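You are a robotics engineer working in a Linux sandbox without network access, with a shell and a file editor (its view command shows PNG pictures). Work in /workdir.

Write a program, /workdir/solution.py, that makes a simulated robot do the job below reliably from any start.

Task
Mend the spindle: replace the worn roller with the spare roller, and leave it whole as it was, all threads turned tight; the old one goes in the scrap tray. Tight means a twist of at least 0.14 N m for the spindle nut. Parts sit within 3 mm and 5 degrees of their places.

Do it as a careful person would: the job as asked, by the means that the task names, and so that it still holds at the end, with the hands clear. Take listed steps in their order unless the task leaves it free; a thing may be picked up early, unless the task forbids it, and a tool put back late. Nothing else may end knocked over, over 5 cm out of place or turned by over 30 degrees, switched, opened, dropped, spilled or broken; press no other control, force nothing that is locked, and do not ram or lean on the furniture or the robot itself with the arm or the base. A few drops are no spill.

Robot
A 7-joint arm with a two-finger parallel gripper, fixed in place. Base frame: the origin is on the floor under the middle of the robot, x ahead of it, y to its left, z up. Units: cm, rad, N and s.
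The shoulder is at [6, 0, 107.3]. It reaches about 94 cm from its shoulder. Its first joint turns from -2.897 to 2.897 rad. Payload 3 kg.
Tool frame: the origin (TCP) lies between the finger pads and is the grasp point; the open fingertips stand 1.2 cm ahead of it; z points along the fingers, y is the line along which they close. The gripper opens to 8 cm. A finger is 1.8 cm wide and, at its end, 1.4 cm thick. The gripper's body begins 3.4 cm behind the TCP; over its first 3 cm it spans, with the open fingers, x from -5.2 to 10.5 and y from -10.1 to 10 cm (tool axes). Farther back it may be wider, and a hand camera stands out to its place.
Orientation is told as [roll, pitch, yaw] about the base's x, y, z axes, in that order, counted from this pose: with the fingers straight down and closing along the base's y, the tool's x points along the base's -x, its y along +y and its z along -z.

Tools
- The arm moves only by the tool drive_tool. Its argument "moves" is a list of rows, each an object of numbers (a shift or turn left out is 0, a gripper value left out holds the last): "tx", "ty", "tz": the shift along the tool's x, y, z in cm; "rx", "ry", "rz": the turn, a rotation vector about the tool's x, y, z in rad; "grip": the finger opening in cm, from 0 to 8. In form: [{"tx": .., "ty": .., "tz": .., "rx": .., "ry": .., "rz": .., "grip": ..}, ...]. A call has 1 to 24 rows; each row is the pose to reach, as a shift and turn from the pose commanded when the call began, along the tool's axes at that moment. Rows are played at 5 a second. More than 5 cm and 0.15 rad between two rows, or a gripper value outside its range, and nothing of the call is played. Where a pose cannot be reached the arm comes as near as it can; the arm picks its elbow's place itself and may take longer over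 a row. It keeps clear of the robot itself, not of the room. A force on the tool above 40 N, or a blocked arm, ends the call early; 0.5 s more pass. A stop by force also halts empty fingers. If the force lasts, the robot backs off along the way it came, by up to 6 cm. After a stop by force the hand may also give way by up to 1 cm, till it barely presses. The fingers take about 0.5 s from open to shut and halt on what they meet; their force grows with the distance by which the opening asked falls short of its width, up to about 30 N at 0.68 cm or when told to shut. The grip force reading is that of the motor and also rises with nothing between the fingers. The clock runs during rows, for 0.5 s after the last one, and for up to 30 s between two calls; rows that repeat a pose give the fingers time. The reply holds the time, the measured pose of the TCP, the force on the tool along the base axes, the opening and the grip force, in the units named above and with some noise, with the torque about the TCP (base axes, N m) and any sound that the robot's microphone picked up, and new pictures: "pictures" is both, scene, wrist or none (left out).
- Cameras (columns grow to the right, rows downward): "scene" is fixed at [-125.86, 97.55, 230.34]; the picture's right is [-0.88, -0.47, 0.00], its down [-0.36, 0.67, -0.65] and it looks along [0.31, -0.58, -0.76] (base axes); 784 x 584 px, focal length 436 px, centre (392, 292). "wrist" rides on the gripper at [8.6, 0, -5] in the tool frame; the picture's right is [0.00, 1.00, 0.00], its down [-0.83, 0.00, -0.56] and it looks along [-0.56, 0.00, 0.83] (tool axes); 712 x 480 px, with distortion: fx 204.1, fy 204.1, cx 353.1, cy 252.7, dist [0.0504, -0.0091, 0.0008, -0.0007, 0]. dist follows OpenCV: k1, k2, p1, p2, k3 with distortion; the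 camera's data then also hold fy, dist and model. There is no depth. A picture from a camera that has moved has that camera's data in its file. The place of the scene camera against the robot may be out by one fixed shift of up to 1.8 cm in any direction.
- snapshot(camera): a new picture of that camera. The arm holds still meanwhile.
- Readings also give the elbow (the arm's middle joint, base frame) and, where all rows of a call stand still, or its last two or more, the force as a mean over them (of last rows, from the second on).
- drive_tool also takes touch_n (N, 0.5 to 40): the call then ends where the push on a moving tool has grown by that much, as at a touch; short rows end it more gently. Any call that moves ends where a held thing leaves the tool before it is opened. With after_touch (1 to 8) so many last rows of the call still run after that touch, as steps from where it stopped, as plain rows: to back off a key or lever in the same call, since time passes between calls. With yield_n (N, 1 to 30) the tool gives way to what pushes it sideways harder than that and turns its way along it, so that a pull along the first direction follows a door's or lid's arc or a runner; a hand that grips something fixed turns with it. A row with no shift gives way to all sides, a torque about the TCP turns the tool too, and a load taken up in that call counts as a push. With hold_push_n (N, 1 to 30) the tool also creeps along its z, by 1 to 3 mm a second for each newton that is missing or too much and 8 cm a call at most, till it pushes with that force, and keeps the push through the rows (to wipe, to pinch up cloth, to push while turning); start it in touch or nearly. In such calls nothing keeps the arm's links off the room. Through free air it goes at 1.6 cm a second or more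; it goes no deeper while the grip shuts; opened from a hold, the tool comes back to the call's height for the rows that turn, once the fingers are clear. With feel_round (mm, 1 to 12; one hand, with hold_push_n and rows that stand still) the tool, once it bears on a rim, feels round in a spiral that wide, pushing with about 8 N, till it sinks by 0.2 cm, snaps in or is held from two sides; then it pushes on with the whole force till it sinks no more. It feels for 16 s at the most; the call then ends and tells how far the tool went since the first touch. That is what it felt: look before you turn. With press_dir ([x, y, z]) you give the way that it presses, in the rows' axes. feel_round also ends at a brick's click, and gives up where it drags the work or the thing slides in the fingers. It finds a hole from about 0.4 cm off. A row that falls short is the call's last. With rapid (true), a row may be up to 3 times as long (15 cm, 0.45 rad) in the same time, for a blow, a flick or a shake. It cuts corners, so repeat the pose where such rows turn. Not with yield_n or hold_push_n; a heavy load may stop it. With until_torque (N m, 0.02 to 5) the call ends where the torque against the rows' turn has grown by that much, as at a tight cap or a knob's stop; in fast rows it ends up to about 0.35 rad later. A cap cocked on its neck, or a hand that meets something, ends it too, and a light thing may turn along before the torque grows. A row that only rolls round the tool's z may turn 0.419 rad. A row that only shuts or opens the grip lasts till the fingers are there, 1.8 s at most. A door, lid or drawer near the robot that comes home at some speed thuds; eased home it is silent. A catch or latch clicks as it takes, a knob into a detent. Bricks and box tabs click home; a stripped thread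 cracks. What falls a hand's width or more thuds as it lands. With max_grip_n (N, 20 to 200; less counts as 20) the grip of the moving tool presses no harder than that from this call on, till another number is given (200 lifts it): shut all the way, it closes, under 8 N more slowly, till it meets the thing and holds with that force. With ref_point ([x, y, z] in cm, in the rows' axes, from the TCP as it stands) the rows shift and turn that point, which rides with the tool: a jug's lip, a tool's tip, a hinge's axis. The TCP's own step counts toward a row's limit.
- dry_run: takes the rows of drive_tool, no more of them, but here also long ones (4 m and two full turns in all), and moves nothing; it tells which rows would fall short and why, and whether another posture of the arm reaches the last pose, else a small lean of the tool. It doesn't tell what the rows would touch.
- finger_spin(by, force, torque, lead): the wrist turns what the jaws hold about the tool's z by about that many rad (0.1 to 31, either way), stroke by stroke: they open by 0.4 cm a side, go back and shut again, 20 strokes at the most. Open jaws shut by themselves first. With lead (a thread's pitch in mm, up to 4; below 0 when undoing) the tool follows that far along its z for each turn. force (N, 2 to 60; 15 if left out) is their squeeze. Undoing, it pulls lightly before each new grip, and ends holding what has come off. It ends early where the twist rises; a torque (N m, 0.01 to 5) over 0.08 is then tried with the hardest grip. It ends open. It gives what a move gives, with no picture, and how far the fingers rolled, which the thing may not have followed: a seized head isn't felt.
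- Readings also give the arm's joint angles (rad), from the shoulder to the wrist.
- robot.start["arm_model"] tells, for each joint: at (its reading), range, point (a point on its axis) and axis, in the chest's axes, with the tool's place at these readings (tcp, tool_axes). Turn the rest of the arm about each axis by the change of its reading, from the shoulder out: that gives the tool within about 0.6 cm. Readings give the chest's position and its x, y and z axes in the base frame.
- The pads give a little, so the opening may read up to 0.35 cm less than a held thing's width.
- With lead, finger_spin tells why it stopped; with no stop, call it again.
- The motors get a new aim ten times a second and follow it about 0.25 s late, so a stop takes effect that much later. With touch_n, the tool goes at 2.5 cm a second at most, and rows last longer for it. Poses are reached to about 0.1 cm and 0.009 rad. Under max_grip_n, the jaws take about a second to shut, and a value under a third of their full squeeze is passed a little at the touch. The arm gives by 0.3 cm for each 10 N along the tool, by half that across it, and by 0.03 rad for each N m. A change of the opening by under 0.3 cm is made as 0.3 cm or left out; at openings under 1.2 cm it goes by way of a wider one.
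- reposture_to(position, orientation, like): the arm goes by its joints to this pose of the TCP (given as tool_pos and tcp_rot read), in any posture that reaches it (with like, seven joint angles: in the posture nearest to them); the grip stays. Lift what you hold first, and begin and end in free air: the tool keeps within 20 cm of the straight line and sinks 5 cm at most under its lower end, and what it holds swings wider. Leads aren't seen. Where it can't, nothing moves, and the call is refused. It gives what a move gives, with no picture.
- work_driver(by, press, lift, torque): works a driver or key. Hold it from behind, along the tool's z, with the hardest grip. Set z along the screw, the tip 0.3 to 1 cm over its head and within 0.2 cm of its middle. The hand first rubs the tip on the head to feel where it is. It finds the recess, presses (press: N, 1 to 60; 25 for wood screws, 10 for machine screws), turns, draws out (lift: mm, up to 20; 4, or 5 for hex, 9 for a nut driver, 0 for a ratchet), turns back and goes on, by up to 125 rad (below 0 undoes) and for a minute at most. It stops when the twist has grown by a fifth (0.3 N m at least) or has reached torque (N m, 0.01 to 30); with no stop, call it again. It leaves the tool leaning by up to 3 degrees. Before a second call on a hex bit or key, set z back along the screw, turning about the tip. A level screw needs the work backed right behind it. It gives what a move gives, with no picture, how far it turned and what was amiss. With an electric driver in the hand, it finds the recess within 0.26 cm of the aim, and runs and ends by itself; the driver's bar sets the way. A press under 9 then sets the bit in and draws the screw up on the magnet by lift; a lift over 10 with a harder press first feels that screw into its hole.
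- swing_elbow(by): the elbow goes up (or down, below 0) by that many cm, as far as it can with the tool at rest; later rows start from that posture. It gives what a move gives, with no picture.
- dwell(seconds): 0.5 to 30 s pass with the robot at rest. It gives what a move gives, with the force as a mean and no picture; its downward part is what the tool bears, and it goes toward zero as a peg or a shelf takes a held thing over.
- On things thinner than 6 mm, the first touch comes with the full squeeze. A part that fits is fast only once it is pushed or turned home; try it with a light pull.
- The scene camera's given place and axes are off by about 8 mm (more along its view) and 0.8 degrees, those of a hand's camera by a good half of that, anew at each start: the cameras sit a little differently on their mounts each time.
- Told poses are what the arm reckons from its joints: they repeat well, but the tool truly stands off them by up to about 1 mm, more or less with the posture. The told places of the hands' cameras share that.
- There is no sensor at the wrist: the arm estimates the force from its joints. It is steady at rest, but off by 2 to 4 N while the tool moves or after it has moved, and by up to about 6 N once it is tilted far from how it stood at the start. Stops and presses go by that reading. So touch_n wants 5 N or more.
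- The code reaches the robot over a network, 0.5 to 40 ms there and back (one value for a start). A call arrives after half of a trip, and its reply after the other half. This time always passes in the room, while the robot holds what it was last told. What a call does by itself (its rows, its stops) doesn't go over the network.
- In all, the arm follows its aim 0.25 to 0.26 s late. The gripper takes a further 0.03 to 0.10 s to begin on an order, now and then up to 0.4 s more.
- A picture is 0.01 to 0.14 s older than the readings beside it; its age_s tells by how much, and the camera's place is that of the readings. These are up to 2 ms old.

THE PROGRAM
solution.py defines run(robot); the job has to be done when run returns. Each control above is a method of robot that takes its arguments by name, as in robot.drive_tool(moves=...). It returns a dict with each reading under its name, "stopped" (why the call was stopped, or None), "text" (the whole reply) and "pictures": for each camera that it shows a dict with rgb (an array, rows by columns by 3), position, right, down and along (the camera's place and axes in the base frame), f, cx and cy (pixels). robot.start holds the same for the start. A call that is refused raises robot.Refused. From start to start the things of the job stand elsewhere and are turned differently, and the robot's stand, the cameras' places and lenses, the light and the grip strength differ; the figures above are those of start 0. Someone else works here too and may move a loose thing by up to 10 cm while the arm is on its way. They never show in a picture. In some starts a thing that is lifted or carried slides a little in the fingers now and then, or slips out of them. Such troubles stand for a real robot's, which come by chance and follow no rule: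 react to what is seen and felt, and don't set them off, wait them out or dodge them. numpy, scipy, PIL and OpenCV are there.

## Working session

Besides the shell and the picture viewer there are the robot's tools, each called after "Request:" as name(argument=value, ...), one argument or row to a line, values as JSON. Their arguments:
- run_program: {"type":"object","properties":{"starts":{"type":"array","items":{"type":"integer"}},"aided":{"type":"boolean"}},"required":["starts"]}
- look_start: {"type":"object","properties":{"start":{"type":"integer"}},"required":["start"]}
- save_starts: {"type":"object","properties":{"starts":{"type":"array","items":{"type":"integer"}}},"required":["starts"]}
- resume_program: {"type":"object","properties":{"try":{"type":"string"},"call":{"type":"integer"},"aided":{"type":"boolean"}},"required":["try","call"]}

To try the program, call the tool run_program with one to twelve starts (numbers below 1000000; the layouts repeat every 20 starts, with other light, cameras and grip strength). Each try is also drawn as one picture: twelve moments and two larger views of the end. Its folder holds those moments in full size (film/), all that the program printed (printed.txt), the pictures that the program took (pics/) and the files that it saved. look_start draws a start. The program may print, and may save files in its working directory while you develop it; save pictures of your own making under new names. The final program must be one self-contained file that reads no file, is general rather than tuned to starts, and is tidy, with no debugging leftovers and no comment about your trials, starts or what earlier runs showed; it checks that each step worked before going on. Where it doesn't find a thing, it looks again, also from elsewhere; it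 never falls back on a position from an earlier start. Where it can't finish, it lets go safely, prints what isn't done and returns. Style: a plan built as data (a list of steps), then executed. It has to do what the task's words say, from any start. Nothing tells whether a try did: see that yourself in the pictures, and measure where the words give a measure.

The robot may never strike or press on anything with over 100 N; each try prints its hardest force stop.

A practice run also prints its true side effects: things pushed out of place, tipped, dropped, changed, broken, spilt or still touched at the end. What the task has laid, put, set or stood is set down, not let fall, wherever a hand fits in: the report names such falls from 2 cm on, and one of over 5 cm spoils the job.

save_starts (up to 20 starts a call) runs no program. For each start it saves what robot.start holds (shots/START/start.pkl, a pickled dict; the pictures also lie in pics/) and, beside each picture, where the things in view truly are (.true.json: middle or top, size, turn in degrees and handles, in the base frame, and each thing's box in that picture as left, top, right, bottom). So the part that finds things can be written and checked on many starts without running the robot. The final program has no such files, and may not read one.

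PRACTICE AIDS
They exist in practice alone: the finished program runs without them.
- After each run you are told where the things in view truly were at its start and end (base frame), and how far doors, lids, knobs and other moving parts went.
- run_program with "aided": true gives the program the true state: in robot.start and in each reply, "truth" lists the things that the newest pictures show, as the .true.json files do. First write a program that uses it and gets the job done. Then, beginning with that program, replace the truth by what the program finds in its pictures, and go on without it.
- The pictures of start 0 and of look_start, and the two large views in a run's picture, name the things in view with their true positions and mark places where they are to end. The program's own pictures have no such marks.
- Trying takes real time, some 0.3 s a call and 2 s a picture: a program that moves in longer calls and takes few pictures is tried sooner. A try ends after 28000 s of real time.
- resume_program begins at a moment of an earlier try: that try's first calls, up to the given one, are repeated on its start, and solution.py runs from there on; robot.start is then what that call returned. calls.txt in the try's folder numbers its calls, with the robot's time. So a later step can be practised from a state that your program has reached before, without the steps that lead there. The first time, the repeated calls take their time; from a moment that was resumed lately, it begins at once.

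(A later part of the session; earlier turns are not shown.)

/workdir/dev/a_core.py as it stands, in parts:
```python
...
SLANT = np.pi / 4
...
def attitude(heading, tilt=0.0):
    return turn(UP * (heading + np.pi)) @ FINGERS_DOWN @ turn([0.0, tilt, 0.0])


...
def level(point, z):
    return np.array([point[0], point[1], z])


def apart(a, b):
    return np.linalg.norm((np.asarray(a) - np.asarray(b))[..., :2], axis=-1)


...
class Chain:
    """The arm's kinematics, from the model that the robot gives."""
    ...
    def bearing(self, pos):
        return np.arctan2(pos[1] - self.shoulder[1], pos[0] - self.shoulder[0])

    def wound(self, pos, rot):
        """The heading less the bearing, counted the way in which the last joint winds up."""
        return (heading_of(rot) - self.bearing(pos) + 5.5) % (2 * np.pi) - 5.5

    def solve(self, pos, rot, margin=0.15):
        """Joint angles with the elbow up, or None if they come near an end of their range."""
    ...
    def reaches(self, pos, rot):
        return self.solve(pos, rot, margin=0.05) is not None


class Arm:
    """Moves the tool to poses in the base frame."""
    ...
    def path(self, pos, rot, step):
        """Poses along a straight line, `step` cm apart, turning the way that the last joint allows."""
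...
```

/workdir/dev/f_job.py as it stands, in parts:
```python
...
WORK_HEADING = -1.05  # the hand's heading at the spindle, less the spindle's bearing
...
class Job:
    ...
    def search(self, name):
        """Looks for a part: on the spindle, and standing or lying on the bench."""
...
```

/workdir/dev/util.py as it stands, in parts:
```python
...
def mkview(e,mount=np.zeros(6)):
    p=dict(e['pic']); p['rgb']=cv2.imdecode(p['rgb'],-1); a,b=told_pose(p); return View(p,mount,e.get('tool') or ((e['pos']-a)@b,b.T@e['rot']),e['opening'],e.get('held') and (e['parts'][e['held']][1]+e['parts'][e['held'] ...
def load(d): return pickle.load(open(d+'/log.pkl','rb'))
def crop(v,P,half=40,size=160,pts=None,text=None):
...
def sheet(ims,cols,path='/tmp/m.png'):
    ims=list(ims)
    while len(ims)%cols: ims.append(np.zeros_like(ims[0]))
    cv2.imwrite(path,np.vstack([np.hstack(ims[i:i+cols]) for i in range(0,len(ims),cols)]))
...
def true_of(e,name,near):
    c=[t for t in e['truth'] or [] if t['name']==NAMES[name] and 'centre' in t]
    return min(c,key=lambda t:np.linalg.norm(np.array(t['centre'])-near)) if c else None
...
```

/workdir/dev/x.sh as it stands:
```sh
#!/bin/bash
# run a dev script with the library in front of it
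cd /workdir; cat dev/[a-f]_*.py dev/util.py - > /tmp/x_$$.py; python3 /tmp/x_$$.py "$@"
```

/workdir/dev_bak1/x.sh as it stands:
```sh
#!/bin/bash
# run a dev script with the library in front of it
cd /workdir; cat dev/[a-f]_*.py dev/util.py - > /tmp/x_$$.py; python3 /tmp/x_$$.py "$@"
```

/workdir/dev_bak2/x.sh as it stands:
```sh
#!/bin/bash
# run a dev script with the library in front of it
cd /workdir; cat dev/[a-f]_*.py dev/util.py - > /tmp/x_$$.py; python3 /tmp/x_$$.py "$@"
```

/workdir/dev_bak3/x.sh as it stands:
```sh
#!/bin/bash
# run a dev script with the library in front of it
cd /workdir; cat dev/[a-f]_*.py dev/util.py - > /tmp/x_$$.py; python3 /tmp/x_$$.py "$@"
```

Request:
run_program(
  starts=[0,2,3,5,7,9,11,12,15,17],
  aided=true,
)

```text
start 0: the program ran to its end; ended at 858 s after 305 calls; force stops 0; side effects: none; picture: runs/020_start0/film.png
truly, at the start (base frame, cm): rubber roller middle [42.6, 35.5, 79.3], turned -45.0 degrees; nylon spacer middle [42.6, 35.5, 81.6], turned -45.0 degrees; spare roller middle [51.5, 26.6, 75.7], turned -125.0 degrees; nylon spacer middle [42.6, 35.5, 86.2], turned -45.0 degrees; rubber roller middle [42.6, 35.5, 88.5], turned -45.0 degrees; steel collar middle [42.6, 35.5, 90.7], turned -45.0 degrees; bronze bush middle [42.6, 35.5, 91.8], turned -45.0 degrees; spindle nut middle [42.6, 35.5, 93.1], turned -45.0 degrees; worn roller middle [42.6, 35.5, 83.9], turned -45.0 degrees; scrap tray top [32.0, 46.1, 74.4], turned -45.0 degrees; jotter middle [59.5, 3.7, 74.8], turned -42.0 degrees
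truly, at the end (base frame, cm): rubber roller middle [42.6, 35.5, 79.3], turned -45.0 degrees; nylon spacer middle [42.6, 35.5, 81.6], turned -45.0 degrees; spare roller middle [51.5, 26.6, 75.7], turned -125.0 degrees; nylon spacer middle [46.9, 17.7, 74.6], turned 16.0 degrees; rubber roller middle [26.3, 30.3, 75.7], turned -167.0 degrees; steel collar middle [42.1, 23.1, 74.5], turned 104.0 degrees; bronze bush middle [38.1, 24.9, 74.6], turned 6.0 degrees; spindle nut middle [61.7, 21.2, 74.7], turned 106.0 degrees; worn roller middle [32.2, 45.3, 76.0], turned -90.0 degrees; scrap tray top [32.0, 46.0, 74.4], turned -45.0 degrees; scrap tray middle [32.0, 46.0, 75.5], turned -45.0 degrees
truly, parts that move: brown mailer left inner wall turns from 90 (shut) to 0 (open) degrees: 0 at the start, 0 to 0 on the way, 0 at the end; brown mailer left outer wall turns from 90 (shut) to 0 (open) degrees: -0 at the start, -0 to -0 on the way, -0 at the end; brown mailer left back ear turns from 90 (shut) to 0 (open) degrees: 0 at the start, 0 to 0 on the way, 0 at the end; brown mailer left front ear turns from 90 (shut) to 0 (open) degrees: -0 at the start, -0 to -0 on the way, -0 at the end; brown mailer left wall top turns from 90 (shut) to 0 (open) degrees: 0 at the start, 0 to 0 on the way, 0 at the end; brown mailer left lid wing turns from 90 (shut) to 0 (open) degrees: 0 at the start, 0 to 0 on the way, 0 at the end; brown mailer back wall turns from 90 (shut) to 0 (open) degrees: -0 at the start, -0 to -0 on the way, -0 at the end
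The spindle is mended.

start 2: the program ran to its end; ended at 783 s after 292 calls; force stops 0; side effects: sp worn was dropped, not set down; picture: runs/020_start2/film.png
truly, at the start (base frame, cm): rubber roller middle [0.0, 70.2, 79.3], turned 0.0 degrees; spare roller middle [10.5, 75.7, 75.7], turned 52.0 degrees; rubber roller middle [0.0, 70.2, 88.5], turned 0.0 degrees; spindle nut middle [0.0, 70.2, 93.1], turned 0.0 degrees; worn roller middle [0.0, 70.2, 83.9], turned 0.0 degrees; scrap tray top [-0.9, 59.4, 74.4], turned -162.0 degrees; jotter middle [34.5, 59.7, 74.8], turned 3.0 degrees
truly, at the end (base frame, cm): rubber roller middle [0.0, 70.2, 79.3], turned 0.0 degrees; nylon spacer middle [0.0, 70.2, 81.6], turned 0.0 degrees; spare roller middle [10.5, 75.7, 75.7], turned 52.0 degrees; nylon spacer middle [-8.8, 57.6, 74.6], turned 34.0 degrees; rubber roller middle [11.0, 59.6, 75.7], turned -107.0 degrees; steel collar middle [-14.9, 62.9, 74.5], turned 161.0 degrees; bronze bush middle [-12.1, 70.3, 74.6], turned -90.0 degrees; spindle nut middle [-9.2, 77.6, 74.7], turned 172.0 degrees; worn roller middle [2.4, 61.0, 76.1], turned -113.0 degrees; scrap tray top [-0.2, 59.7, 74.4], turned -162.0 degrees; scrap tray middle [-0.2, 59.7, 75.5], turned -162.0 degrees
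truly, parts that move: brown mailer left inner wall turns from 90 (shut) to 0 (open) degrees: 0 at the start, 0 to 0 on the way, 0 at the end; brown mailer left outer wall turns from 90 (shut) to 0 (open) degrees: -0 at the start, -0 to -0 on the way, -0 at the end; brown mailer left wall top turns from 90 (shut) to 0 (open) degrees: 0 at the start, 0 to 0 on the way, 0 at the end; brown mailer left front ear turns from 90 (shut) to 0 (open) degrees: -0 at the start, -0 to -0 on the way, -0 at the end; brown mailer left back ear turns from 90 (shut) to 0 (open) degrees: 0 at the start, 0 to 0 on the way, 0 at the end
The spindle is mended.

start 3: the program ran to its end; ended at 607 s after 218 calls; force stops 0; side effects: none; picture: runs/020_start3/film.png
truly, at the start (base frame, cm): rubber roller middle [63.8, 35.5, 79.3], turned -45.0 degrees; spare roller middle [54.4, 42.9, 75.7], turned -141.0 degrees; rubber roller middle [63.8, 35.5, 88.5], turned -45.0 degrees; steel collar middle [63.8, 35.5, 90.7], turned -45.0 degrees; bronze bush middle [63.8, 35.5, 91.8], turned -45.0 degrees; spindle nut middle [63.8, 35.5, 93.1], turned -45.0 degrees; worn roller middle [63.8, 35.5, 83.9], turned -45.0 degrees; scrap tray top [78.1, 26.9, 74.4], turned -145.0 degrees
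truly, at the end (base frame, cm): rubber roller middle [63.8, 35.5, 79.3], turned -45.0 degrees; nylon spacer middle [63.8, 35.5, 81.6], turned -45.0 degrees; spare roller middle [54.4, 42.9, 75.7], turned -141.0 degrees; nylon spacer middle [52.8, 32.1, 74.6], turned -17.0 degrees; rubber roller middle [64.5, 20.2, 75.7], turned 163.0 degrees; steel collar middle [59.2, 27.0, 75.3], turned -148.0 degrees; bronze bush middle [65.6, 48.5, 74.6], turned -107.0 degrees; spindle nut middle [59.5, 24.9, 74.7], turned 13.0 degrees; worn roller middle [78.1, 26.4, 76.1], turned 75.0 degrees; scrap tray top [78.2, 26.9, 74.4], turned -145.0 degrees; scrap tray middle [78.2, 26.9, 75.5], turned -145.0 degrees; leaflet middle [93.9, 47.3, 87.3], turned -44.0 degrees; diary middle [89.1, 12.0, 74.8], turned -47.0 degrees; planner middle [97.4, 20.4, 74.8], turned -41.0 degrees; jotter middle [80.8, 3.7, 74.8], turned -42.0 degrees
truly, parts that move: brown mailer left inner wall turns from 90 (shut) to 0 (open) degrees: 0 at the start, 0 to 0 on the way, 0 at the end; brown mailer left wall top turns from 90 (shut) to 0 (open) degrees: 0 at the start, 0 to 0 on the way, 0 at the end; brown mailer left outer wall turns from 90 (shut) to 0 (open) degrees: -0 at the start, -0 to -0 on the way, -0 at the end; brown mailer left front ear turns from 90 (shut) to 0 (open) degrees: -0 at the start, -0 to -0 on the way, -0 at the end; brown mailer left back ear turns from 90 (shut) to 0 (open) degrees: 0 at the start, 0 to 0 on the way, 0 at the end
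The spindle is mended.

start 5: the program ran to its end; ended at 1145 s after 353 calls; force stops 0; side effects: none; picture: runs/020_start5/film.png
truly, at the start (base frame, cm): rubber roller middle [35.5, 63.8, 79.3], turned -45.0 degrees; spare roller middle [46.4, 53.9, 75.7], turned -108.0 degrees; rubber roller middle [35.5, 63.8, 88.5], turned -45.0 degrees; steel collar middle [35.5, 63.8, 90.7], turned -45.0 degrees; bronze bush middle [35.5, 63.8, 91.8], turned -45.0 degrees; spindle nut middle [35.5, 63.8, 93.1], turned -45.0 degrees; worn roller middle [35.5, 63.8, 83.9], turned -45.0 degrees; scrap tray top [24.9, 74.4, 74.4], turned -45.0 degrees
truly, at the end (base frame, cm): rubber roller middle [35.5, 63.8, 79.3], turned -45.0 degrees; nylon spacer middle [35.5, 63.8, 81.6], turned -45.0 degrees; spare roller middle [46.4, 53.9, 75.7], turned -108.0 degrees; nylon spacer middle [44.5, 41.7, 74.6], turned 102.0 degrees; rubber roller middle [16.7, 60.5, 75.7], turned -125.0 degrees; steel collar middle [24.9, 53.3, 74.5], turned 59.0 degrees; bronze bush middle [32.3, 53.4, 74.6], turned 118.0 degrees; spindle nut middle [59.6, 63.7, 75.4], turned -145.0 degrees; worn roller middle [24.4, 74.2, 76.1], turned -34.0 degrees; scrap tray top [24.9, 74.5, 74.4], turned -45.0 degrees; scrap tray middle [24.9, 74.5, 75.5], turned -45.0 degrees
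truly, parts that move: brown mailer left inner wall turns from 90 (shut) to 0 (open) degrees: 0 at the start, 0 to 0 on the way, 0 at the end; brown mailer left wall top turns from 90 (shut) to 0 (open) degrees: 0 at the start, 0 to 0 on the way, 0 at the end; brown mailer left back ear turns from 90 (shut) to 0 (open) degrees: 0 at the start, 0 to 0 on the way, 0 at the end; brown mailer left lid wing turns from 90 (shut) to 0 (open) degrees: 0 at the start, 0 to 0 on the way, 0 at the end; brown mailer left outer wall turns from 90 (shut) to 0 (open) degrees: -0 at the start, -0 to -0 on the way, -0 at the end; brown mailer left front ear turns from 90 (shut) to 0 (open) degrees: -0 at the start, -0 to -0 on the way, -0 at the end
The spindle is mended.

start 7: the program ran to its end; ended at 793 s after 278 calls; force stops 0; side effects: none; picture: runs/020_start7/film.png
truly, at the start (base frame, cm): rubber roller middle [53.2, -60.3, 79.3], turned -135.0 degrees; nylon spacer middle [53.2, -60.3, 81.6], turned -135.0 degrees; spare roller middle [45.8, -55.4, 75.7], turned -160.0 degrees; nylon spacer middle [53.2, -60.3, 86.2], turned -135.0 degrees; rubber roller middle [53.2, -60.3, 88.5], turned -135.0 degrees; steel collar middle [53.2, -60.3, 90.7], turned -135.0 degrees; bronze bush middle [53.2, -60.3, 91.8], turned -135.0 degrees; spindle nut middle [53.2, -60.3, 93.1], turned -135.0 degrees; worn roller middle [53.2, -60.3, 83.9], turned -135.0 degrees; scrap tray top [63.8, -49.7, 74.4], turned -135.0 degrees
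truly, at the end (base frame, cm): rubber roller middle [53.2, -60.3, 79.3], turned -135.0 degrees; nylon spacer middle [53.2, -60.3, 81.6], turned -135.0 degrees; spare roller middle [45.8, -55.4, 75.7], turned -160.0 degrees; nylon spacer middle [44.4, -73.9, 74.6], turned 134.0 degrees; rubber roller middle [34.8, -62.0, 75.7], turned 89.0 degrees; steel collar middle [37.0, -55.8, 74.5], turned -169.0 degrees; bronze bush middle [48.6, -47.0, 74.6], turned 113.0 degrees; spindle nut middle [42.8, -64.8, 74.7], turned 178.0 degrees; worn roller middle [53.2, -60.3, 83.9], turned -135.0 degrees; scrap tray top [63.8, -49.7, 74.4], turned -135.0 degrees; diary middle [29.7, -85.6, 74.8], turned -137.0 degrees; planner middle [38.0, -93.9, 74.8], turned -131.0 degrees; jotter middle [21.3, -77.2, 74.8], turned -132.0 degrees; leaflet middle [66.1, -93.9, 87.3], turned -138.0 degrees; brown mailer left inner wall middle [19.3, -89.1, 74.1], turned to 0.0 degrees (shut 90.0, open 0.0); scrap tray middle [63.8, -49.7, 75.5], turned -135.0 degrees
truly, parts that move: brown mailer left inner wall turns from 90 (shut) to 0 (open) degrees: 0 at the start, 0 to 0 on the way, 0 at the end; brown mailer left wall top turns from 90 (shut) to 0 (open) degrees: 0 at the start, 0 to 0 on the way, 0 at the end; brown mailer left back ear turns from 90 (shut) to 0 (open) degrees: 0 at the start, 0 to 0 on the way, 0 at the end; brown mailer left front ear turns from 90 (shut) to 0 (open) degrees: -0 at the start, -0 to -0 on the way, -0 at the end; brown mailer left outer wall turns from 90 (shut) to 0 (open) degrees: -0 at the start, -0 to -0 on the way, -0 at the end; brown mailer left lid wing turns from 90 (shut) to 0 (open) degrees: 0 at the start, 0 to 0 on the way, 0 at the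 end
Stopped: a pose is out of reach. Not done: put the worn roller in the tray; check the tray; take the hand away

start 9: the program ran to its end; ended at 837 s after 322 calls; force stops 0; side effects: sp worn was dropped, not set down; sp nut was dropped, not set down; picture: runs/020_start9/film.png
truly, at the start (base frame, cm): rubber roller middle [20.0, 70.2, 79.3], turned 0.0 degrees; spare roller middle [10.7, 70.9, 75.7], turned -131.0 degrees; rubber roller middle [20.0, 70.2, 88.5], turned 0.0 degrees; spindle nut middle [20.0, 70.2, 93.1], turned 0.0 degrees; worn roller middle [20.0, 70.2, 83.9], turned 0.0 degrees; scrap tray top [21.8, 59.9, 74.4], turned -88.0 degrees
truly, at the end (base frame, cm): rubber roller middle [20.0, 70.2, 79.3], turned 1.0 degrees; nylon spacer middle [20.0, 70.2, 81.6], turned 1.0 degrees; spare roller middle [10.7, 70.9, 75.7], turned -131.0 degrees; nylon spacer middle [5.1, 77.8, 74.6], turned -3.0 degrees; rubber roller middle [0.1, 61.2, 75.7], turned 3.0 degrees; steel collar middle [33.6, 65.8, 74.5], turned 0.0 degrees; bronze bush middle [46.1, 74.1, 74.6], turned 5.0 degrees; spindle nut middle [9.5, 61.4, 74.7], turned -3.0 degrees; worn roller middle [25.3, 61.8, 76.1], turned -172.0 degrees; scrap tray top [22.4, 60.2, 74.4], turned -88.0 degrees; scrap tray middle [22.4, 60.2, 75.5], turned -88.0 degrees
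truly, parts that move: brown mailer left inner wall turns from 90 (shut) to 0 (open) degrees: 0 at the start, 0 to 0 on the way, 0 at the end; brown mailer left wall top turns from 90 (shut) to 0 (open) degrees: 0 at the start, 0 to 0 on the way, 0 at the end; brown mailer left outer wall turns from 90 (shut) to 0 (open) degrees: -0 at the start, -0 to -0 on the way, -0 at the end; brown mailer left back ear turns from 90 (shut) to 0 (open) degrees: 0 at the start, 0 to 0 on the way, 0 at the end; brown mailer left front ear turns from 90 (shut) to 0 (open) degrees: -0 at the start, -0 to -0 on the way, -0 at the end; brown mailer left lid wing turns from 90 (shut) to 0 (open) degrees: 0 at the start, 0 to 0 on the way, 0 at the end
The spindle is mended.

start 11: the program ran to its end; ended at 2023 s after 796 calls; force stops 0; side effects: sp bush on the floor; picture: runs/020_start11/film.png
truly, at the start (base frame, cm): rubber roller middle [28.4, 56.7, 79.3], turned -45.0 degrees; spare roller middle [26.7, 70.8, 75.7], turned 58.0 degrees; rubber roller middle [28.4, 56.7, 88.5], turned -45.0 degrees; steel collar middle [28.4, 56.7, 90.7], turned -45.0 degrees; bronze bush middle [28.4, 56.7, 91.8], turned -45.0 degrees; spindle nut middle [28.4, 56.7, 93.1], turned -45.0 degrees; worn roller middle [28.4, 56.7, 83.9], turned -45.0 degrees; scrap tray top [17.8, 67.3, 74.4], turned -45.0 degrees
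truly, at the end (base frame, cm): rubber roller middle [28.4, 56.7, 79.3], turned -45.0 degrees; nylon spacer middle [28.4, 56.7, 81.6], turned -45.0 degrees; spare roller middle [26.7, 70.8, 75.7], turned 58.0 degrees; nylon spacer middle [14.9, 53.7, 74.6], turned -46.0 degrees; rubber roller middle [27.2, 43.6, 75.7], turned -83.0 degrees; worn roller middle [17.7, 67.4, 75.9], turned 175.0 degrees; scrap tray top [17.8, 67.3, 74.4], turned -45.0 degrees; scrap tray middle [17.8, 67.3, 75.5], turned -45.0 degrees
truly, parts that move: brown mailer left inner wall turns from 90 (shut) to 0 (open) degrees: 0 at the start, 0 to 0 on the way, 0 at the end; brown mailer left outer wall turns from 90 (shut) to 0 (open) degrees: -0 at the start, -0 to -0 on the way, -0 at the end; brown mailer left back ear turns from 90 (shut) to 0 (open) degrees: 0 at the start, 0 to 0 on the way, 0 at the end; brown mailer left front ear turns from 90 (shut) to 0 (open) degrees: -0 at the start, -0 to -0 on the way, -0 at the end; brown mailer left lid wing turns from 90 (shut) to 0 (open) degrees: 0 at the start, 0 to 0 on the way, 0 at the end; brown mailer left wall top turns from 90 (shut) to 0 (open) degrees: 0 at the start, 0 to 0 on the way, 0 at the end
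The spindle is mended.

start 12: the program ran to its end; ended at 1203 s after 465 calls; force stops 0; side effects: sp spacer1 on the floor; sp worn was dropped, not set down; picture: runs/020_start12/film.png
truly, at the start (base frame, cm): rubber roller middle [70.2, 0.0, 79.3], turned -90.0 degrees; spare roller middle [60.7, -14.9, 75.7], turned -131.0 degrees; nylon spacer middle [70.2, 0.0, 86.2], turned -90.0 degrees; rubber roller middle [70.2, 0.0, 88.5], turned -90.0 degrees; worn roller middle [70.2, 0.0, 83.9], turned -90.0 degrees; scrap tray top [75.8, -10.0, 74.4], turned 33.0 degrees
truly, at the end (base frame, cm): rubber roller middle [70.2, 0.0, 79.3], turned -90.0 degrees; nylon spacer middle [70.2, 0.0, 81.6], turned -90.0 degrees; spare roller middle [60.7, -14.9, 75.7], turned -131.0 degrees; rubber roller middle [57.7, 17.3, 75.7], turned 161.0 degrees; steel collar middle [76.2, 10.6, 74.5], turned -101.0 degrees; bronze bush middle [67.4, 10.4, 74.6], turned 97.0 degrees; spindle nut middle [58.2, 5.6, 74.7], turned 152.0 degrees; worn roller middle [75.8, -9.7, 76.1], turned -39.0 degrees; scrap tray top [75.8, -9.7, 74.4], turned 33.0 degrees; scrap tray middle [75.8, -9.7, 75.5], turned 33.0 degrees; leaflet middle [104.0, -19.3, 87.3], turned -81.0 degrees
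truly, parts that move: brown mailer left inner wall turns from 90 (shut) to 0 (open) degrees: 0 at the start, 0 to 0 on the way, 0 at the end; brown mailer left outer wall turns from 90 (shut) to 0 (open) degrees: -0 at the start, -0 to -0 on the way, -0 at the end; brown mailer left wall top turns from 90 (shut) to 0 (open) degrees: 0 at the start, 0 to 0 on the way, 0 at the end; brown mailer left back ear turns from 90 (shut) to 0 (open) degrees: 0 at the start, 0 to 0 on the way, 0 at the end
The spindle is mended.

start 15: the program ran to its end; ended at 654 s after 236 calls; force stops 0; side effects: none; picture: runs/020_start15/film.png
truly, at the start (base frame, cm): rubber roller middle [75.2, -5.0, 79.3], turned -90.0 degrees; spare roller middle [76.6, -27.7, 75.7], turned -154.0 degrees; nylon spacer middle [75.2, -5.0, 86.2], turned -90.0 degrees; rubber roller middle [75.2, -5.0, 88.5], turned -90.0 degrees; steel collar middle [75.2, -5.0, 90.7], turned -90.0 degrees; bronze bush middle [75.2, -5.0, 91.8], turned -90.0 degrees; spindle nut middle [75.2, -5.0, 93.1], turned -90.0 degrees; worn roller middle [75.2, -5.0, 83.9], turned -90.0 degrees; scrap tray top [75.2, 10.0, 74.4], turned -90.0 degrees
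truly, at the end (base frame, cm): rubber roller middle [75.2, -5.0, 79.3], turned -90.0 degrees; nylon spacer middle [75.2, -5.0, 81.6], turned -90.0 degrees; spare roller middle [76.6, -27.7, 75.7], turned -154.0 degrees; nylon spacer middle [59.3, -15.6, 74.6], turned -50.0 degrees; rubber roller middle [60.7, 7.8, 75.7], turned 142.0 degrees; steel collar middle [69.2, -20.3, 74.5], turned 74.0 degrees; bronze bush middle [59.6, -3.3, 74.6], turned -65.0 degrees; spindle nut middle [72.3, -15.5, 74.7], turned -126.0 degrees; worn roller middle [76.8, 8.3, 76.1], turned 164.0 degrees; scrap tray top [75.2, 10.0, 74.4], turned -90.0 degrees; scrap tray middle [75.2, 10.0, 75.5], turned -90.0 degrees
truly, parts that move: brown mailer left inner wall turns from 90 (shut) to 0 (open) degrees: 0 at the start, 0 to 0 on the way, 0 at the end; brown mailer left wall top turns from 90 (shut) to 0 (open) degrees: 0 at the start, 0 to 0 on the way, 0 at the end; brown mailer left outer wall turns from 90 (shut) to 0 (open) degrees: -0 at the start, -0 to -0 on the way, -0 at the end; brown mailer left back ear turns from 90 (shut) to 0 (open) degrees: 0 at the start, 0 to 0 on the way, 0 at the end; brown mailer left front ear turns from 90 (shut) to 0 (open) degrees: -0 at the start, -0 to -0 on the way, -0 at the end
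The spindle is mended.

start 17: the program ran to its end; ended at 697 s after 261 calls; force stops 0; side effects: none; picture: runs/020_start17/film.png
truly, at the start (base frame, cm): rubber roller middle [28.4, 70.9, 79.3], turned -45.0 degrees; spare roller middle [25.5, 53.8, 75.7], turned -122.0 degrees; rubber roller middle [28.4, 70.9, 88.5], turned -45.0 degrees; steel collar middle [28.4, 70.9, 90.7], turned -45.0 degrees; bronze bush middle [28.4, 70.9, 91.8], turned -45.0 degrees; spindle nut middle [28.4, 70.9, 93.1], turned -45.0 degrees; worn roller middle [28.4, 70.9, 83.9], turned -45.0 degrees; scrap tray top [17.8, 81.5, 74.4], turned -45.0 degrees
truly, at the end (base frame, cm): rubber roller middle [28.4, 70.8, 79.3], turned -45.0 degrees; nylon spacer middle [28.4, 70.8, 81.6], turned -45.0 degrees; spare roller middle [25.5, 53.8, 75.7], turned -122.0 degrees; nylon spacer middle [49.5, 69.2, 74.6], turned -34.0 degrees; rubber roller middle [8.1, 68.7, 75.7], turned -112.0 degrees; steel collar middle [36.4, 57.6, 74.5], turned -23.0 degrees; bronze bush middle [19.1, 63.2, 74.6], turned 80.0 degrees; spindle nut middle [37.4, 63.4, 74.7], turned 103.0 degrees; worn roller middle [17.5, 81.3, 76.1], turned -24.0 degrees; scrap tray top [17.8, 81.5, 74.4], turned -45.0 degrees; scrap tray middle [17.8, 81.5, 75.5], turned -45.0 degrees
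truly, parts that move: brown mailer left inner wall turns from 90 (shut) to 0 (open) degrees: 0 at the start, 0 to 0 on the way, 0 at the end; brown mailer left wall top turns from 90 (shut) to 0 (open) degrees: 0 at the start, 0 to 0 on the way, 0 at the end; brown mailer left outer wall turns from 90 (shut) to 0 (open) degrees: -0 at the start, -0 to -0 on the way, -0 at the end; brown mailer left back ear turns from 90 (shut) to 0 (open) degrees: 0 at the start, 0 to 0 on the way, 0 at the end; brown mailer left front ear turns from 90 (shut) to 0 (open) degrees: -0 at the start, -0 to -0 on the way, -0 at the end; brown mailer left lid wing turns from 90 (shut) to 0 (open) degrees: 0 at the start, 0 to 0 on the way, 0 at the end
The spindle is mended.
```

```bash
cd /workdir; cat > dev/summ.py <<'EOF'
import sys,re,glob
for d in sorted(glob.glob(f'runs/{sys.argv[1]}_*')):
    out=[]; 
    for l in open(d+'/notes.txt'):
        w=l.split(); k=w[3]
        if k=='FORCED': out.append(f'\n  {w[1]} {w[4]}:')
        elif k=='search':
            m=re.search(r' (-?\d\.\d+) \[.*\] \[.* (\S+)\]',l); out.append('s%.2f%s'%(float(m[1]),'U' if float(m[2])>.9 else 'L') if m else 's-')
        elif k=='close':
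            m=re.search(r' (-?\d\.\d+) \[.*\] \[.* (\S+)\]',l); out.append('c%.2f%s'%(float(m[1]),'U' if float(m[2])>.93 else 'L'))
        elif k=='TROUBLE': out.append('!'+' '.join(w[5:]).replace('there is no room for the hand at the','NOROOM').replace('roller','')[:22]+'!')
        elif k=='set': out.append('set')
        elif k=='RESULT': out.append('=>'+('FAIL' if 'FAILED' in l else ','.join(re.findall(r"\], (\w+)\)",l)))+' |')
    print(d[5:],' '.join(out)[:int(sys.argv[2])])
EOF
python3 dev/summ.py 020 1300
```

```text
020_start0 
  p15 nut: s0.75U c0.67U s0.70U c0.50U 
  p27 nut: s0.77U =>180 | set c0.71U =>0 | 
  p35 collar: s0.69U =>180 | 
  p41 upper: s0.76U =>180 | 
  p46 spacer: s0.48L c0.56L set c0.66U =>180 | 
  p57 worn: s0.47L c0.56L set c0.56L =>90,0 |
020_start11 set c0.64U c0.63U set c0.64U c0.64U set c0.64U =>0 | 
  p25 bush: s0.15L s0.09L s0.14L s0.14L s0.07U s0.07U s0.09L s0.04L s0.07L s0.16L s0.13L !the bush was not found! s0.16L s0.08L s0.10L s0.10L s0.06U s0.06U s0.10L s0.02L s0.09L s0.14L s0.12L !the bush was not found! s0.07L s0.07L s0.15L s0.15L s0.06L s0.05U s0.08L s0.03L s0.08L s0.12L s0.12L !the bush was not found! s0.14L s0.09L s0.14L s0.14L s0.07L s0.06U s0.05U s0.04L s0.06U s0.11L s0.09L !the bush was not found! =>FAIL | 
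  p82 collar: s0.70U =>180 | 
  p87 upper: s0.69U =>180 | set c0.73U =>0 | 
  p97 worn: s0.51L c0.56L ! NOROOM worn ! ! NOROOM worn ! ! NOROOM worn ! ! NOROOM worn ! =>FAIL | set c0.41L c0.41L set c0.41L c0.39L set c0.42L c0.43L set c0.40L c0.39L set c0.41L c0.42L set c0.41L c0.40L set c0.41L c0.40L set c0.41L c0.39L set c0.40L c0.41L set c0.40L c0.41L set c0.39L c0.41L set c0.39L c0.41L set c0.40L c0.39L set c0.41L c0.41L set c0.40L c0.40L set c0.40L c0.39L set c0.40L c0.42L set c0.40L c0.40L set c0.40L c0.42L set c0.40L c0.39L c0.39L set c0.53L
020_start12 
  p15 nut: s0.68U c0.61U 
  p21 nut: s0.62U c0.58U 
  p27 nut: s0.67U =>180 | 
  p32 bush: s0.41L c0.62L set c0.67U =>180 | 
  p41 collar: s0.37L c0.45L set c0.65U =>0 | 
  p50 upper: s0.68U =>180 | 
  p55 spacer: s0.26L s0.22L s0.30L c0.45L !NOROOM spacer! s0.23L s0.23L s0.27L c0.28L !the fingers missed the! s0.25L s0.25L s0.29L c0.28L !the fingers missed the! s0.27L s0.27L c0.34L !NOROOM spacer! s0.26L s0.26L c0.44L !NOROOM spacer! s0.21L s0.20L s0.30L c0.56U !the fingers missed the! s0.23L s0.24L s0.22L c0.31L !NOROOM spacer! =>FAIL | 
  p106 worn: s0.67U c0.64U set c0.65U =>180,0 |
020_start15 set c0.67U c0.66U set c0.68U c0.65U set c0.67U =>0 | 
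  p26 bush: s0.61U =>0 | 
  p31 collar: s0.65U =>180 | 
  p36 upper: s0.64U =>180 | 
  p41 spacer: s0.67U =>0 | 
  p48 worn: s0.65U ! NOROOM worn ! =>180,0 |
020_start17 set c0.69U c0.69U set c0.69U c0.69U set c0.70U =>0 | 
  p26 bush: s0.47L c0.54L set c0.65U =>180 | 
  p38 collar: s0.78U =>0 | 
  p43 upper: s0.67U =>180 | set c0.79U =>0 | set c0.74U =>0,0 |
020_start2 
  p14 nut: s0.69U c0.68U 
  p20 nut: s0.32L c0.57L set c0.68U =>0 | 
  p29 bush: s0.45L c0.58L set c0.69U =>180 | 
  p38 collar: s0.35L c0.46L set c0.60U =>180 | 
  p48 upper: s0.72U =>180 | 
  p53 spacer: s0.70U =>180 | 
  p60 worn: s0.64U ! NOROOM worn ! =>180 |
020_start3 set c0.71U c0.72U =>FAIL | s0.70U 
  p26 bush: s0.64U =>0 | 
  p31 collar: s0.41U =>127,0 | 
  p36 upper: s0.75U =>180 | s0.80U =>0 | set c0.73U =>0,0 |
020_start5 s0.24L s0.21L s0.18L !NOROOM nut! s0.17L s0.16L s0.16L s0.17L s0.14L s0.15L s0.04L s0.14L s0.14L !the nut was not found! s0.18L s0.13L s0.13L s0.15L s0.14L s0.16L !NOROOM nut! s0.02L s0.08L s0.08L s0.03L s0.01U s0.01U s0.05L s0.05L s-0.04L !the nut was not found! s0.02L s0.09L s0.09L s0.07L s0.03L s0.06L s0.04L s0.04L s-0.03L !the nut was not found! s0.02L s0.08L s0.08L s0.06L s0.03L s0.04L s0.04L s0.04L s-0.00L !the nut was not found! =>FAIL | 
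  p72 bush: s0.43L c0.59L set c0.66U =>180 | 
  p81 collar: s0.30L c0.45L set c0.45U =>0 | 
  p90 upper: s0.68U =>180 | 
  p95 spacer: s0.73U =>180 | set c0.74U =>0,0 |
020_start7 s0.72U c0.65U set c0.67U c0.66U set c0.67U =>0 | 
  p27 bush: s0.47L c0.66L set c0.69U =>180 | 
  p36 collar: s0.31L c0.54L set c0.78U =>180 | 
  p45 upper: s0.74U =>180 | 
  p50 spacer: s0.52L c0.68L set c0.59U =>0 | ! a pose is out of reac! ! a pose is out of reac! ! a pose is out of reac! ! a pose is out of reac! =>FAIL |
020_start9 
  p15 nut: s0.68U c0.47U 
  p21 nut: s0.63U c0.47U 
  p27 nut: s0.22L s0.21L s0.29L c0.72U set c0.70U =>0 | 
  p38 bush: s0.42L c0.61L s0.59U =>180 | set c0.51U =>0 | 
  p51 upper: s0.35L c0.67L set c0.79U =>0 | set c0.63U =>0 | 
  p65 worn: s0.61U ! NOROOM worn ! =>180 |
```

```bash
cd /workdir; tail -22 runs/020_start7/notes.txt | cut -c1-170; echo; sed -n 12,24p runs/020_start5/notes.txt | cut -c1-200; echo; grep -B6 -A3 "RESULT nut" runs/020_start3/notes.txt | cut -c1-200; echo;  grep -A9 "FORCED worn" runs/020_start11/notes.txt | cut -c1-200
```

```text
c227 p48 t650 RESULT upper roller bench [34.72 -62.11 75.79] [('rubber roller', [34.8, -62.0, 75.7], 180)]
c235 p49 t670 closed spacer 1.780 38.400 [0.00 0.50 2.70] [-0.75 0.82 -0.07 1.46 -1.02 0.80 -1.26]
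c236 p49 t675 choose spacer 6.113 [51.69 -40.58 75.83] -1.031 0.785 ()
c238 p50 t686 choose spacer 6.113 [51.69 -40.58 75.83] -1.031 0.785 ()
c240 p50 t705 FORCED spacer 3 -1.179
c240 p50 t705 SLIP spacer [51.80 -40.57 78.86]
c250 p53 t716 search spacer 0.520 [51.40 -45.35 75.09] [-0.26 0.97 0.00]
c250 p53 t716 choose spacer 14.330 [51.02 -43.95 75.94] -0.535 0.785 (Hold(place=Place(site='bench', foot=array([ 51.39889501, -45.34722366,  75.0934833 ]), axis=array([-
c252 p54 t726 choose spacer 14.330 [51.02 -43.95 75.94] -0.535 0.785 (Hold(place=Place(site='bench', foot=array([ 51.39889501, -45.34722366,  75.0934833 ]), axis=array([-
c255 p55 t735 close spacer 0.675 [-0.28 1.19 0.18] [0.13 -0.98 -0.16]
c255 p55 t735 choose spacer 12.173 [51.08 -43.91 76.03] -0.664 0.785 (Hold(place=Place(site='bench', foot=array([ 51.27273025, -45.33449995,  75.08038724]), axis=array([-
c262 p55 t742 closed spacer 1.750 38.500 [0.00 -0.20 1.90] [-0.55 0.73 -0.20 1.94 -1.84 0.40 -0.62]
c263 p55 t746 choose spacer 6.169 [43.65 -73.58 75.91] -2.459 0.450 ()
c266 p56 t762 choose spacer 6.169 [43.65 -73.58 75.91] -2.459 0.450 ()
c268 p56 t783 set down spacer [-0.02 -0.03 0.20] [0.10 -1.10 4.40]
c271 p57 t785 close spacer 0.587 [0.19 -0.10 0.00] [0.00 0.00 1.00]
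c271 p57 t785 RESULT spacer bench [44.32 -73.93 74.69] [('nylon spacer', [44.4, -73.9, 74.6], 0)]
c273 p57 t788 TROUBLE worn roller a pose is out of reach
c274 p57 t789 TROUBLE worn roller a pose is out of reach
c275 p57 t790 TROUBLE worn roller a pose is out of reach
c276 p57 t791 TROUBLE worn roller a pose is out of reach
c276 p57 t791 RESULT worn roller FAILED a pose is out of reach

c61 p13 t214 pull True 0.000 [1.50 1.40 0.60]
c68 p13 t265 EVENT finger_spin it has come off its thread and is still held [35.51 63.72 95.06] []
c68 p13 t265 spin -14 10.996 -0.672 [0.02 -0.01 1.22] it has come off its thread and is still held
c69 p13 t266 closed nut 2.680 39.700 [0.00 1.60 -0.70] [0.47 0.80 0.89 1.51 -0.67 1.14 -3.31]
c70 p13 t268 pull False 0.710 [-0.10 2.10 -1.40]
c71 p13 t268 choose nut 3.846 [30.99 53.23 75.41] -0.844 0.000 ()
c72 p13 t270 EVENT drive_tool stopped in row 4: the held thing left the tool; the commanded pose is now the measured one [32.69 57.32 96.69] ['heard: thud']
c72 p13 t270 SLIP nut [32.69 57.32 96.69]
c82 p16 t281 search nut 0.245 [59.54 62.28 75.33] [-0.50 0.87 0.00]
c84 p17 t292 search nut 0.214 [59.48 62.23 75.33] [-0.50 0.87 0.00]
c86 p18 t302 search nut 0.179 [59.98 62.50 75.33] [-0.50 0.87 0.00]
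c86 p18 t302 TROUBLE nut there is no room for the hand at the nut
c92 p21 t318 search nut 0.174 [59.31 63.66 75.33] [-0.71 0.71 0.00]

c78 p19 t312 choose nut -1.536 [59.35 25.07 75.44] 0.061 0.000 (Hold(place=Place(site='bench', foot=array([59.34622993, 25.06955272, 73.99391321]), axis=array([0., 0., 1.]), heading=np.float64(0.50093
c83 p20 t318 choose nut -1.536 [59.35 25.07 75.44] 0.061 0.000 (Hold(place=Place(site='bench', foot=array([59.34622993, 25.06955272, 73.99391321]), axis=array([0., 0., 1.]), heading=np.float64(0.50093
c86 p21 t328 close nut 0.718 [-0.03 -0.02 0.00] [0.00 0.00 1.00]
c86 p21 t328 choose nut -1.637 [59.32 25.05 75.44] 0.061 0.000 (Hold(place=Place(site='bench', foot=array([59.31622993, 25.04955272, 73.99391321]), axis=array([0., 0., 1.]), heading=np.float64(0.50093
c90 p21 t332 closed nut 2.650 40.500 [-0.90 3.00 1.00] [0.41 0.66 0.03 2.03 -0.04 0.45 -3.18]
c91 p21 t333 EVENT drive_tool stopped in row 4: the held thing left the tool; the commanded pose is now the measured one [59.34 25.00 80.05] []
c91 p21 t333 RESULT nut FAILED the part slipped out of the fingers
c91 p21 t333 choose nut 4.290 [59.26 24.96 75.46] 0.062 0.000 ()
c92 p21 t337 SLIP nut [59.35 24.99 96.80]
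c100 p24 t347 search nut 0.702 [59.33 24.89 73.99] [0.00 0.00 1.00]

c330 p97 t1106 FORCED worn roller 3 -1.186
c330 p97 t1106 SLIP worn roller [17.80 67.37 80.88]
c340 p100 t1116 search worn roller 0.506 [15.77 66.94 76.06] [0.97 0.26 0.00]
c340 p100 t1116 choose worn roller 10.200 [17.41 67.38 76.66] -1.141 0.000 (Hold(place=Place(site='tray', foot=array([15.77151737, 66.94053123, 76.06300883]), axis=array([0.96592583, 0.25881905, 0.   
c342 p101 t1126 choose worn roller 10.200 [17.41 67.38 76.66] -1.141 0.000 (Hold(place=Place(site='tray', foot=array([15.77151737, 66.94053123, 76.06300883]), axis=array([0.96592583, 0.25881905, 0.   
c345 p102 t1134 close worn roller 0.564 [-0.20 0.12 0.13] [0.99 0.14 -0.04]
c345 p102 t1134 choose worn roller 6.345 [17.28 67.31 76.27] -1.260 0.200 (Hold(place=Place(site='tray', foot=array([15.5725155 , 67.06105766, 76.19177255]), axis=array([ 0.98886811,  0.1438035 , -0.0
c352 p102 t1143 closed worn roller 3.080 40.000 [0.20 0.40 0.30] [1.21 0.89 0.18 1.55 0.06 0.79 -1.99]
c353 p102 t1147 choose worn roller 8.476 [17.72 67.33 76.25] -3.050 0.160 ()
c356 p103 t1151 TROUBLE worn roller there is no room for the hand at the worn roller
```

```bash
cd /workdir; dev/x.sh <<'EOF'
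ims=[]
for d in ('020_start0','020_start12','020_start2','020_start9','020_start5','020_start3'):
    log=load('runs/'+d)['log']
    for i,e in enumerate(log):
        if e['parts'] is None: continue
        t=true_of(e,'nut',e['top'])
        if t and t['centre'][2]<80 and (e['tag']=='confirm' and apart(t['centre'],e['pos'])<4 or (d in('020_start5',) and i in (17,18)) or (d=='020_start3' and i==34)):
            v=mkview(e,e['mount']); ims.append(crop(v,t['centre'],45 if e['tag']=='confirm' else 25,200,text=f"{d[9:]} p{i} tilt {t.get('tilt')} z{t['centre'][2]}"))
print(t)
sheet(ims,7)
EOF
```

```text
{'name': 'spindle nut', 'centre': [59.5, 24.9, 74.7], 'size': [2.8, 2.8, 1.4], 'yaw': 13.0, 'tilt': 0, 'foot_top_z': [74.0, 75.4]}
```

View /tmp/m.png

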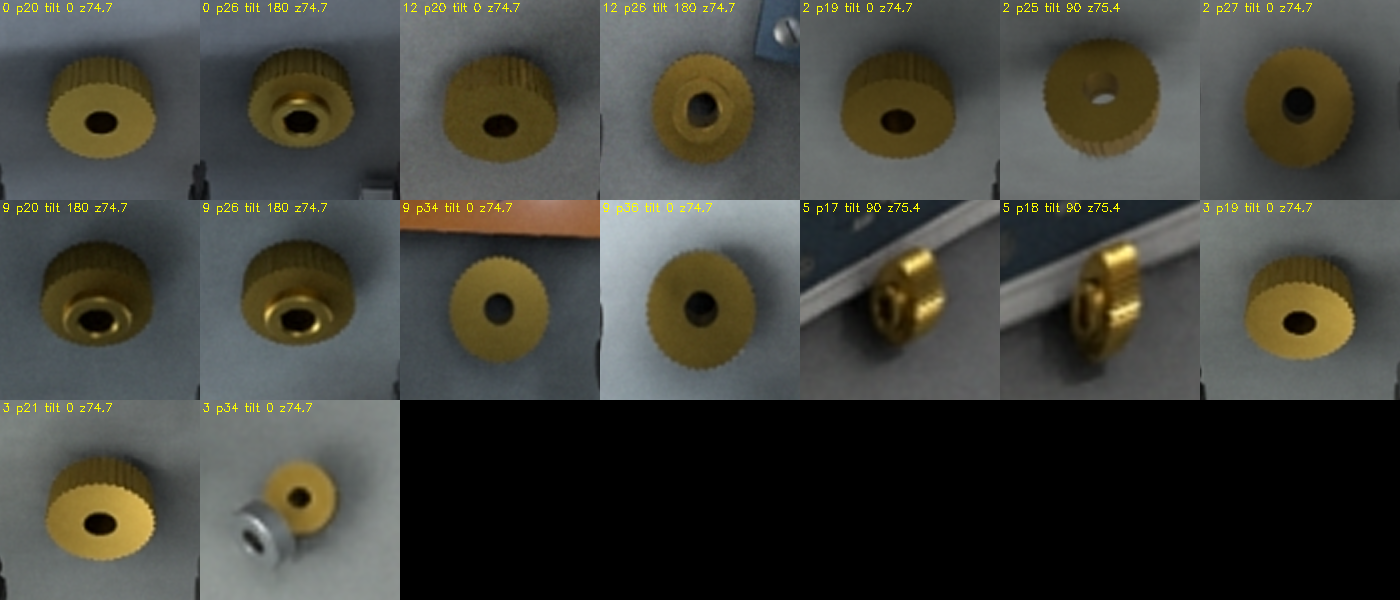

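```bash
cd /workdir; sed -n 270,279p runs/020_start7/calls.txt; dev/x.sh <<'EOF'
d=load('runs/020_start7'); log=d['log']; e=log[57]
ch=Chain(d['start']); print(e['joints'],e['pos'],ch.low,ch.high)
class R: start=d['start']
arm=Arm(R); arm.aim_rot=e['rot']; top=e['top']; arm.aim_pos=level(e['pos'],top[2]+3.9)
print('wound',ch.wound(arm.aim_pos,arm.aim_rot))
rot=attitude(ch.bearing(top)+WORK_HEADING,SLANT); pos=level(top,top[2]+3.9)
for p,r in arm.path(pos,rot,3.0): print(p,ch.solve(p,r,-1),ch.reaches(p,r))
EOF
```

```text
270 784.9 s drive_tool
271 785.0 s snapshot
272 787.0 s drive_tool
273 788.2 s drive_tool
274 789.0 s drive_tool
275 789.7 s drive_tool
276 790.6 s drive_tool
277 791.4 s drive_tool
278 792.6 s drive_tool
[-1.143  1.171  0.024  1.052  0.471  0.621 -1.061] [ 43.61 -73.61  78.46] [-2.862 -1.728 -2.862  0.105 -2.862 -0.576 -3.648] [2.862 1.728 2.862 3.037 2.862 3.124 2.077]
wound -2.4648615929701876
[ 44.007 -73.055  97.863] [-1.138  0.867  0.     1.082  0.347  0.931 -0.955] True
[ 44.405 -72.501  97.863] [-1.131  0.892  0.     1.021  0.303  1.013 -0.976] True
[ 44.802 -71.946  97.863] [-1.121  0.92   0.     0.956  0.259  1.092 -1.   ] True
[ 45.199 -71.392  97.863] [-1.11   0.95   0.     0.887  0.215  1.169 -1.027] True
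[ 45.596 -70.837  97.863] [-1.097  0.99   0.     0.803  0.171  1.248 -1.056] True
[ 45.994 -70.283  97.863] [-1.082  1.03   0.     0.72   0.126  1.323 -1.088] True
[ 46.391 -69.728  97.863] None False
[ 46.788 -69.174  97.863] None False
[ 47.186 -68.619  97.863] None False
[ 47.583 -68.064  97.863] None False
[ 47.98  -67.51   97.863] None False
[ 48.377 -66.955  97.863] None False
[ 48.775 -66.401  97.863] None False
[ 49.172 -65.846  97.863] [-0.925  1.017  0.     0.732 -0.271  1.433 -1.397] True
[ 49.569 -65.292  97.863] [-0.906  0.971  0.     0.823 -0.327  1.385 -1.421] True
[ 49.967 -64.737  97.863] [-0.888  0.925  0.     0.914 -0.385  1.334 -1.44 ] True
[ 50.364 -64.183  97.863] [-0.87   0.886  0.     0.993 -0.444  1.284 -1.454] True
[ 50.761 -63.628  97.863] [-0.854  0.848  0.     1.071 -0.507  1.232 -1.463] True
[ 51.158 -63.073  97.863] [-0.839  0.808  0.     1.153 -0.572  1.176 -1.466] True
[ 51.556 -62.519  97.863] [-0.826  0.774  0.     1.225 -0.641  1.122 -1.464] True
[ 51.953 -61.964  97.863] [-0.814  0.744  0.     1.29  -0.714  1.07  -1.455] True
[ 52.35  -61.41   97.863] [-0.804  0.714  0.     1.356 -0.793  1.016 -1.44 ] True
[ 52.748 -60.855  97.863] [-0.796  0.686  0.     1.418 -0.876  0.963 -1.417] True
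[ 53.145 -60.301  97.863] [-0.789  0.66   0.     1.475 -0.966  0.912 -1.387] True
```

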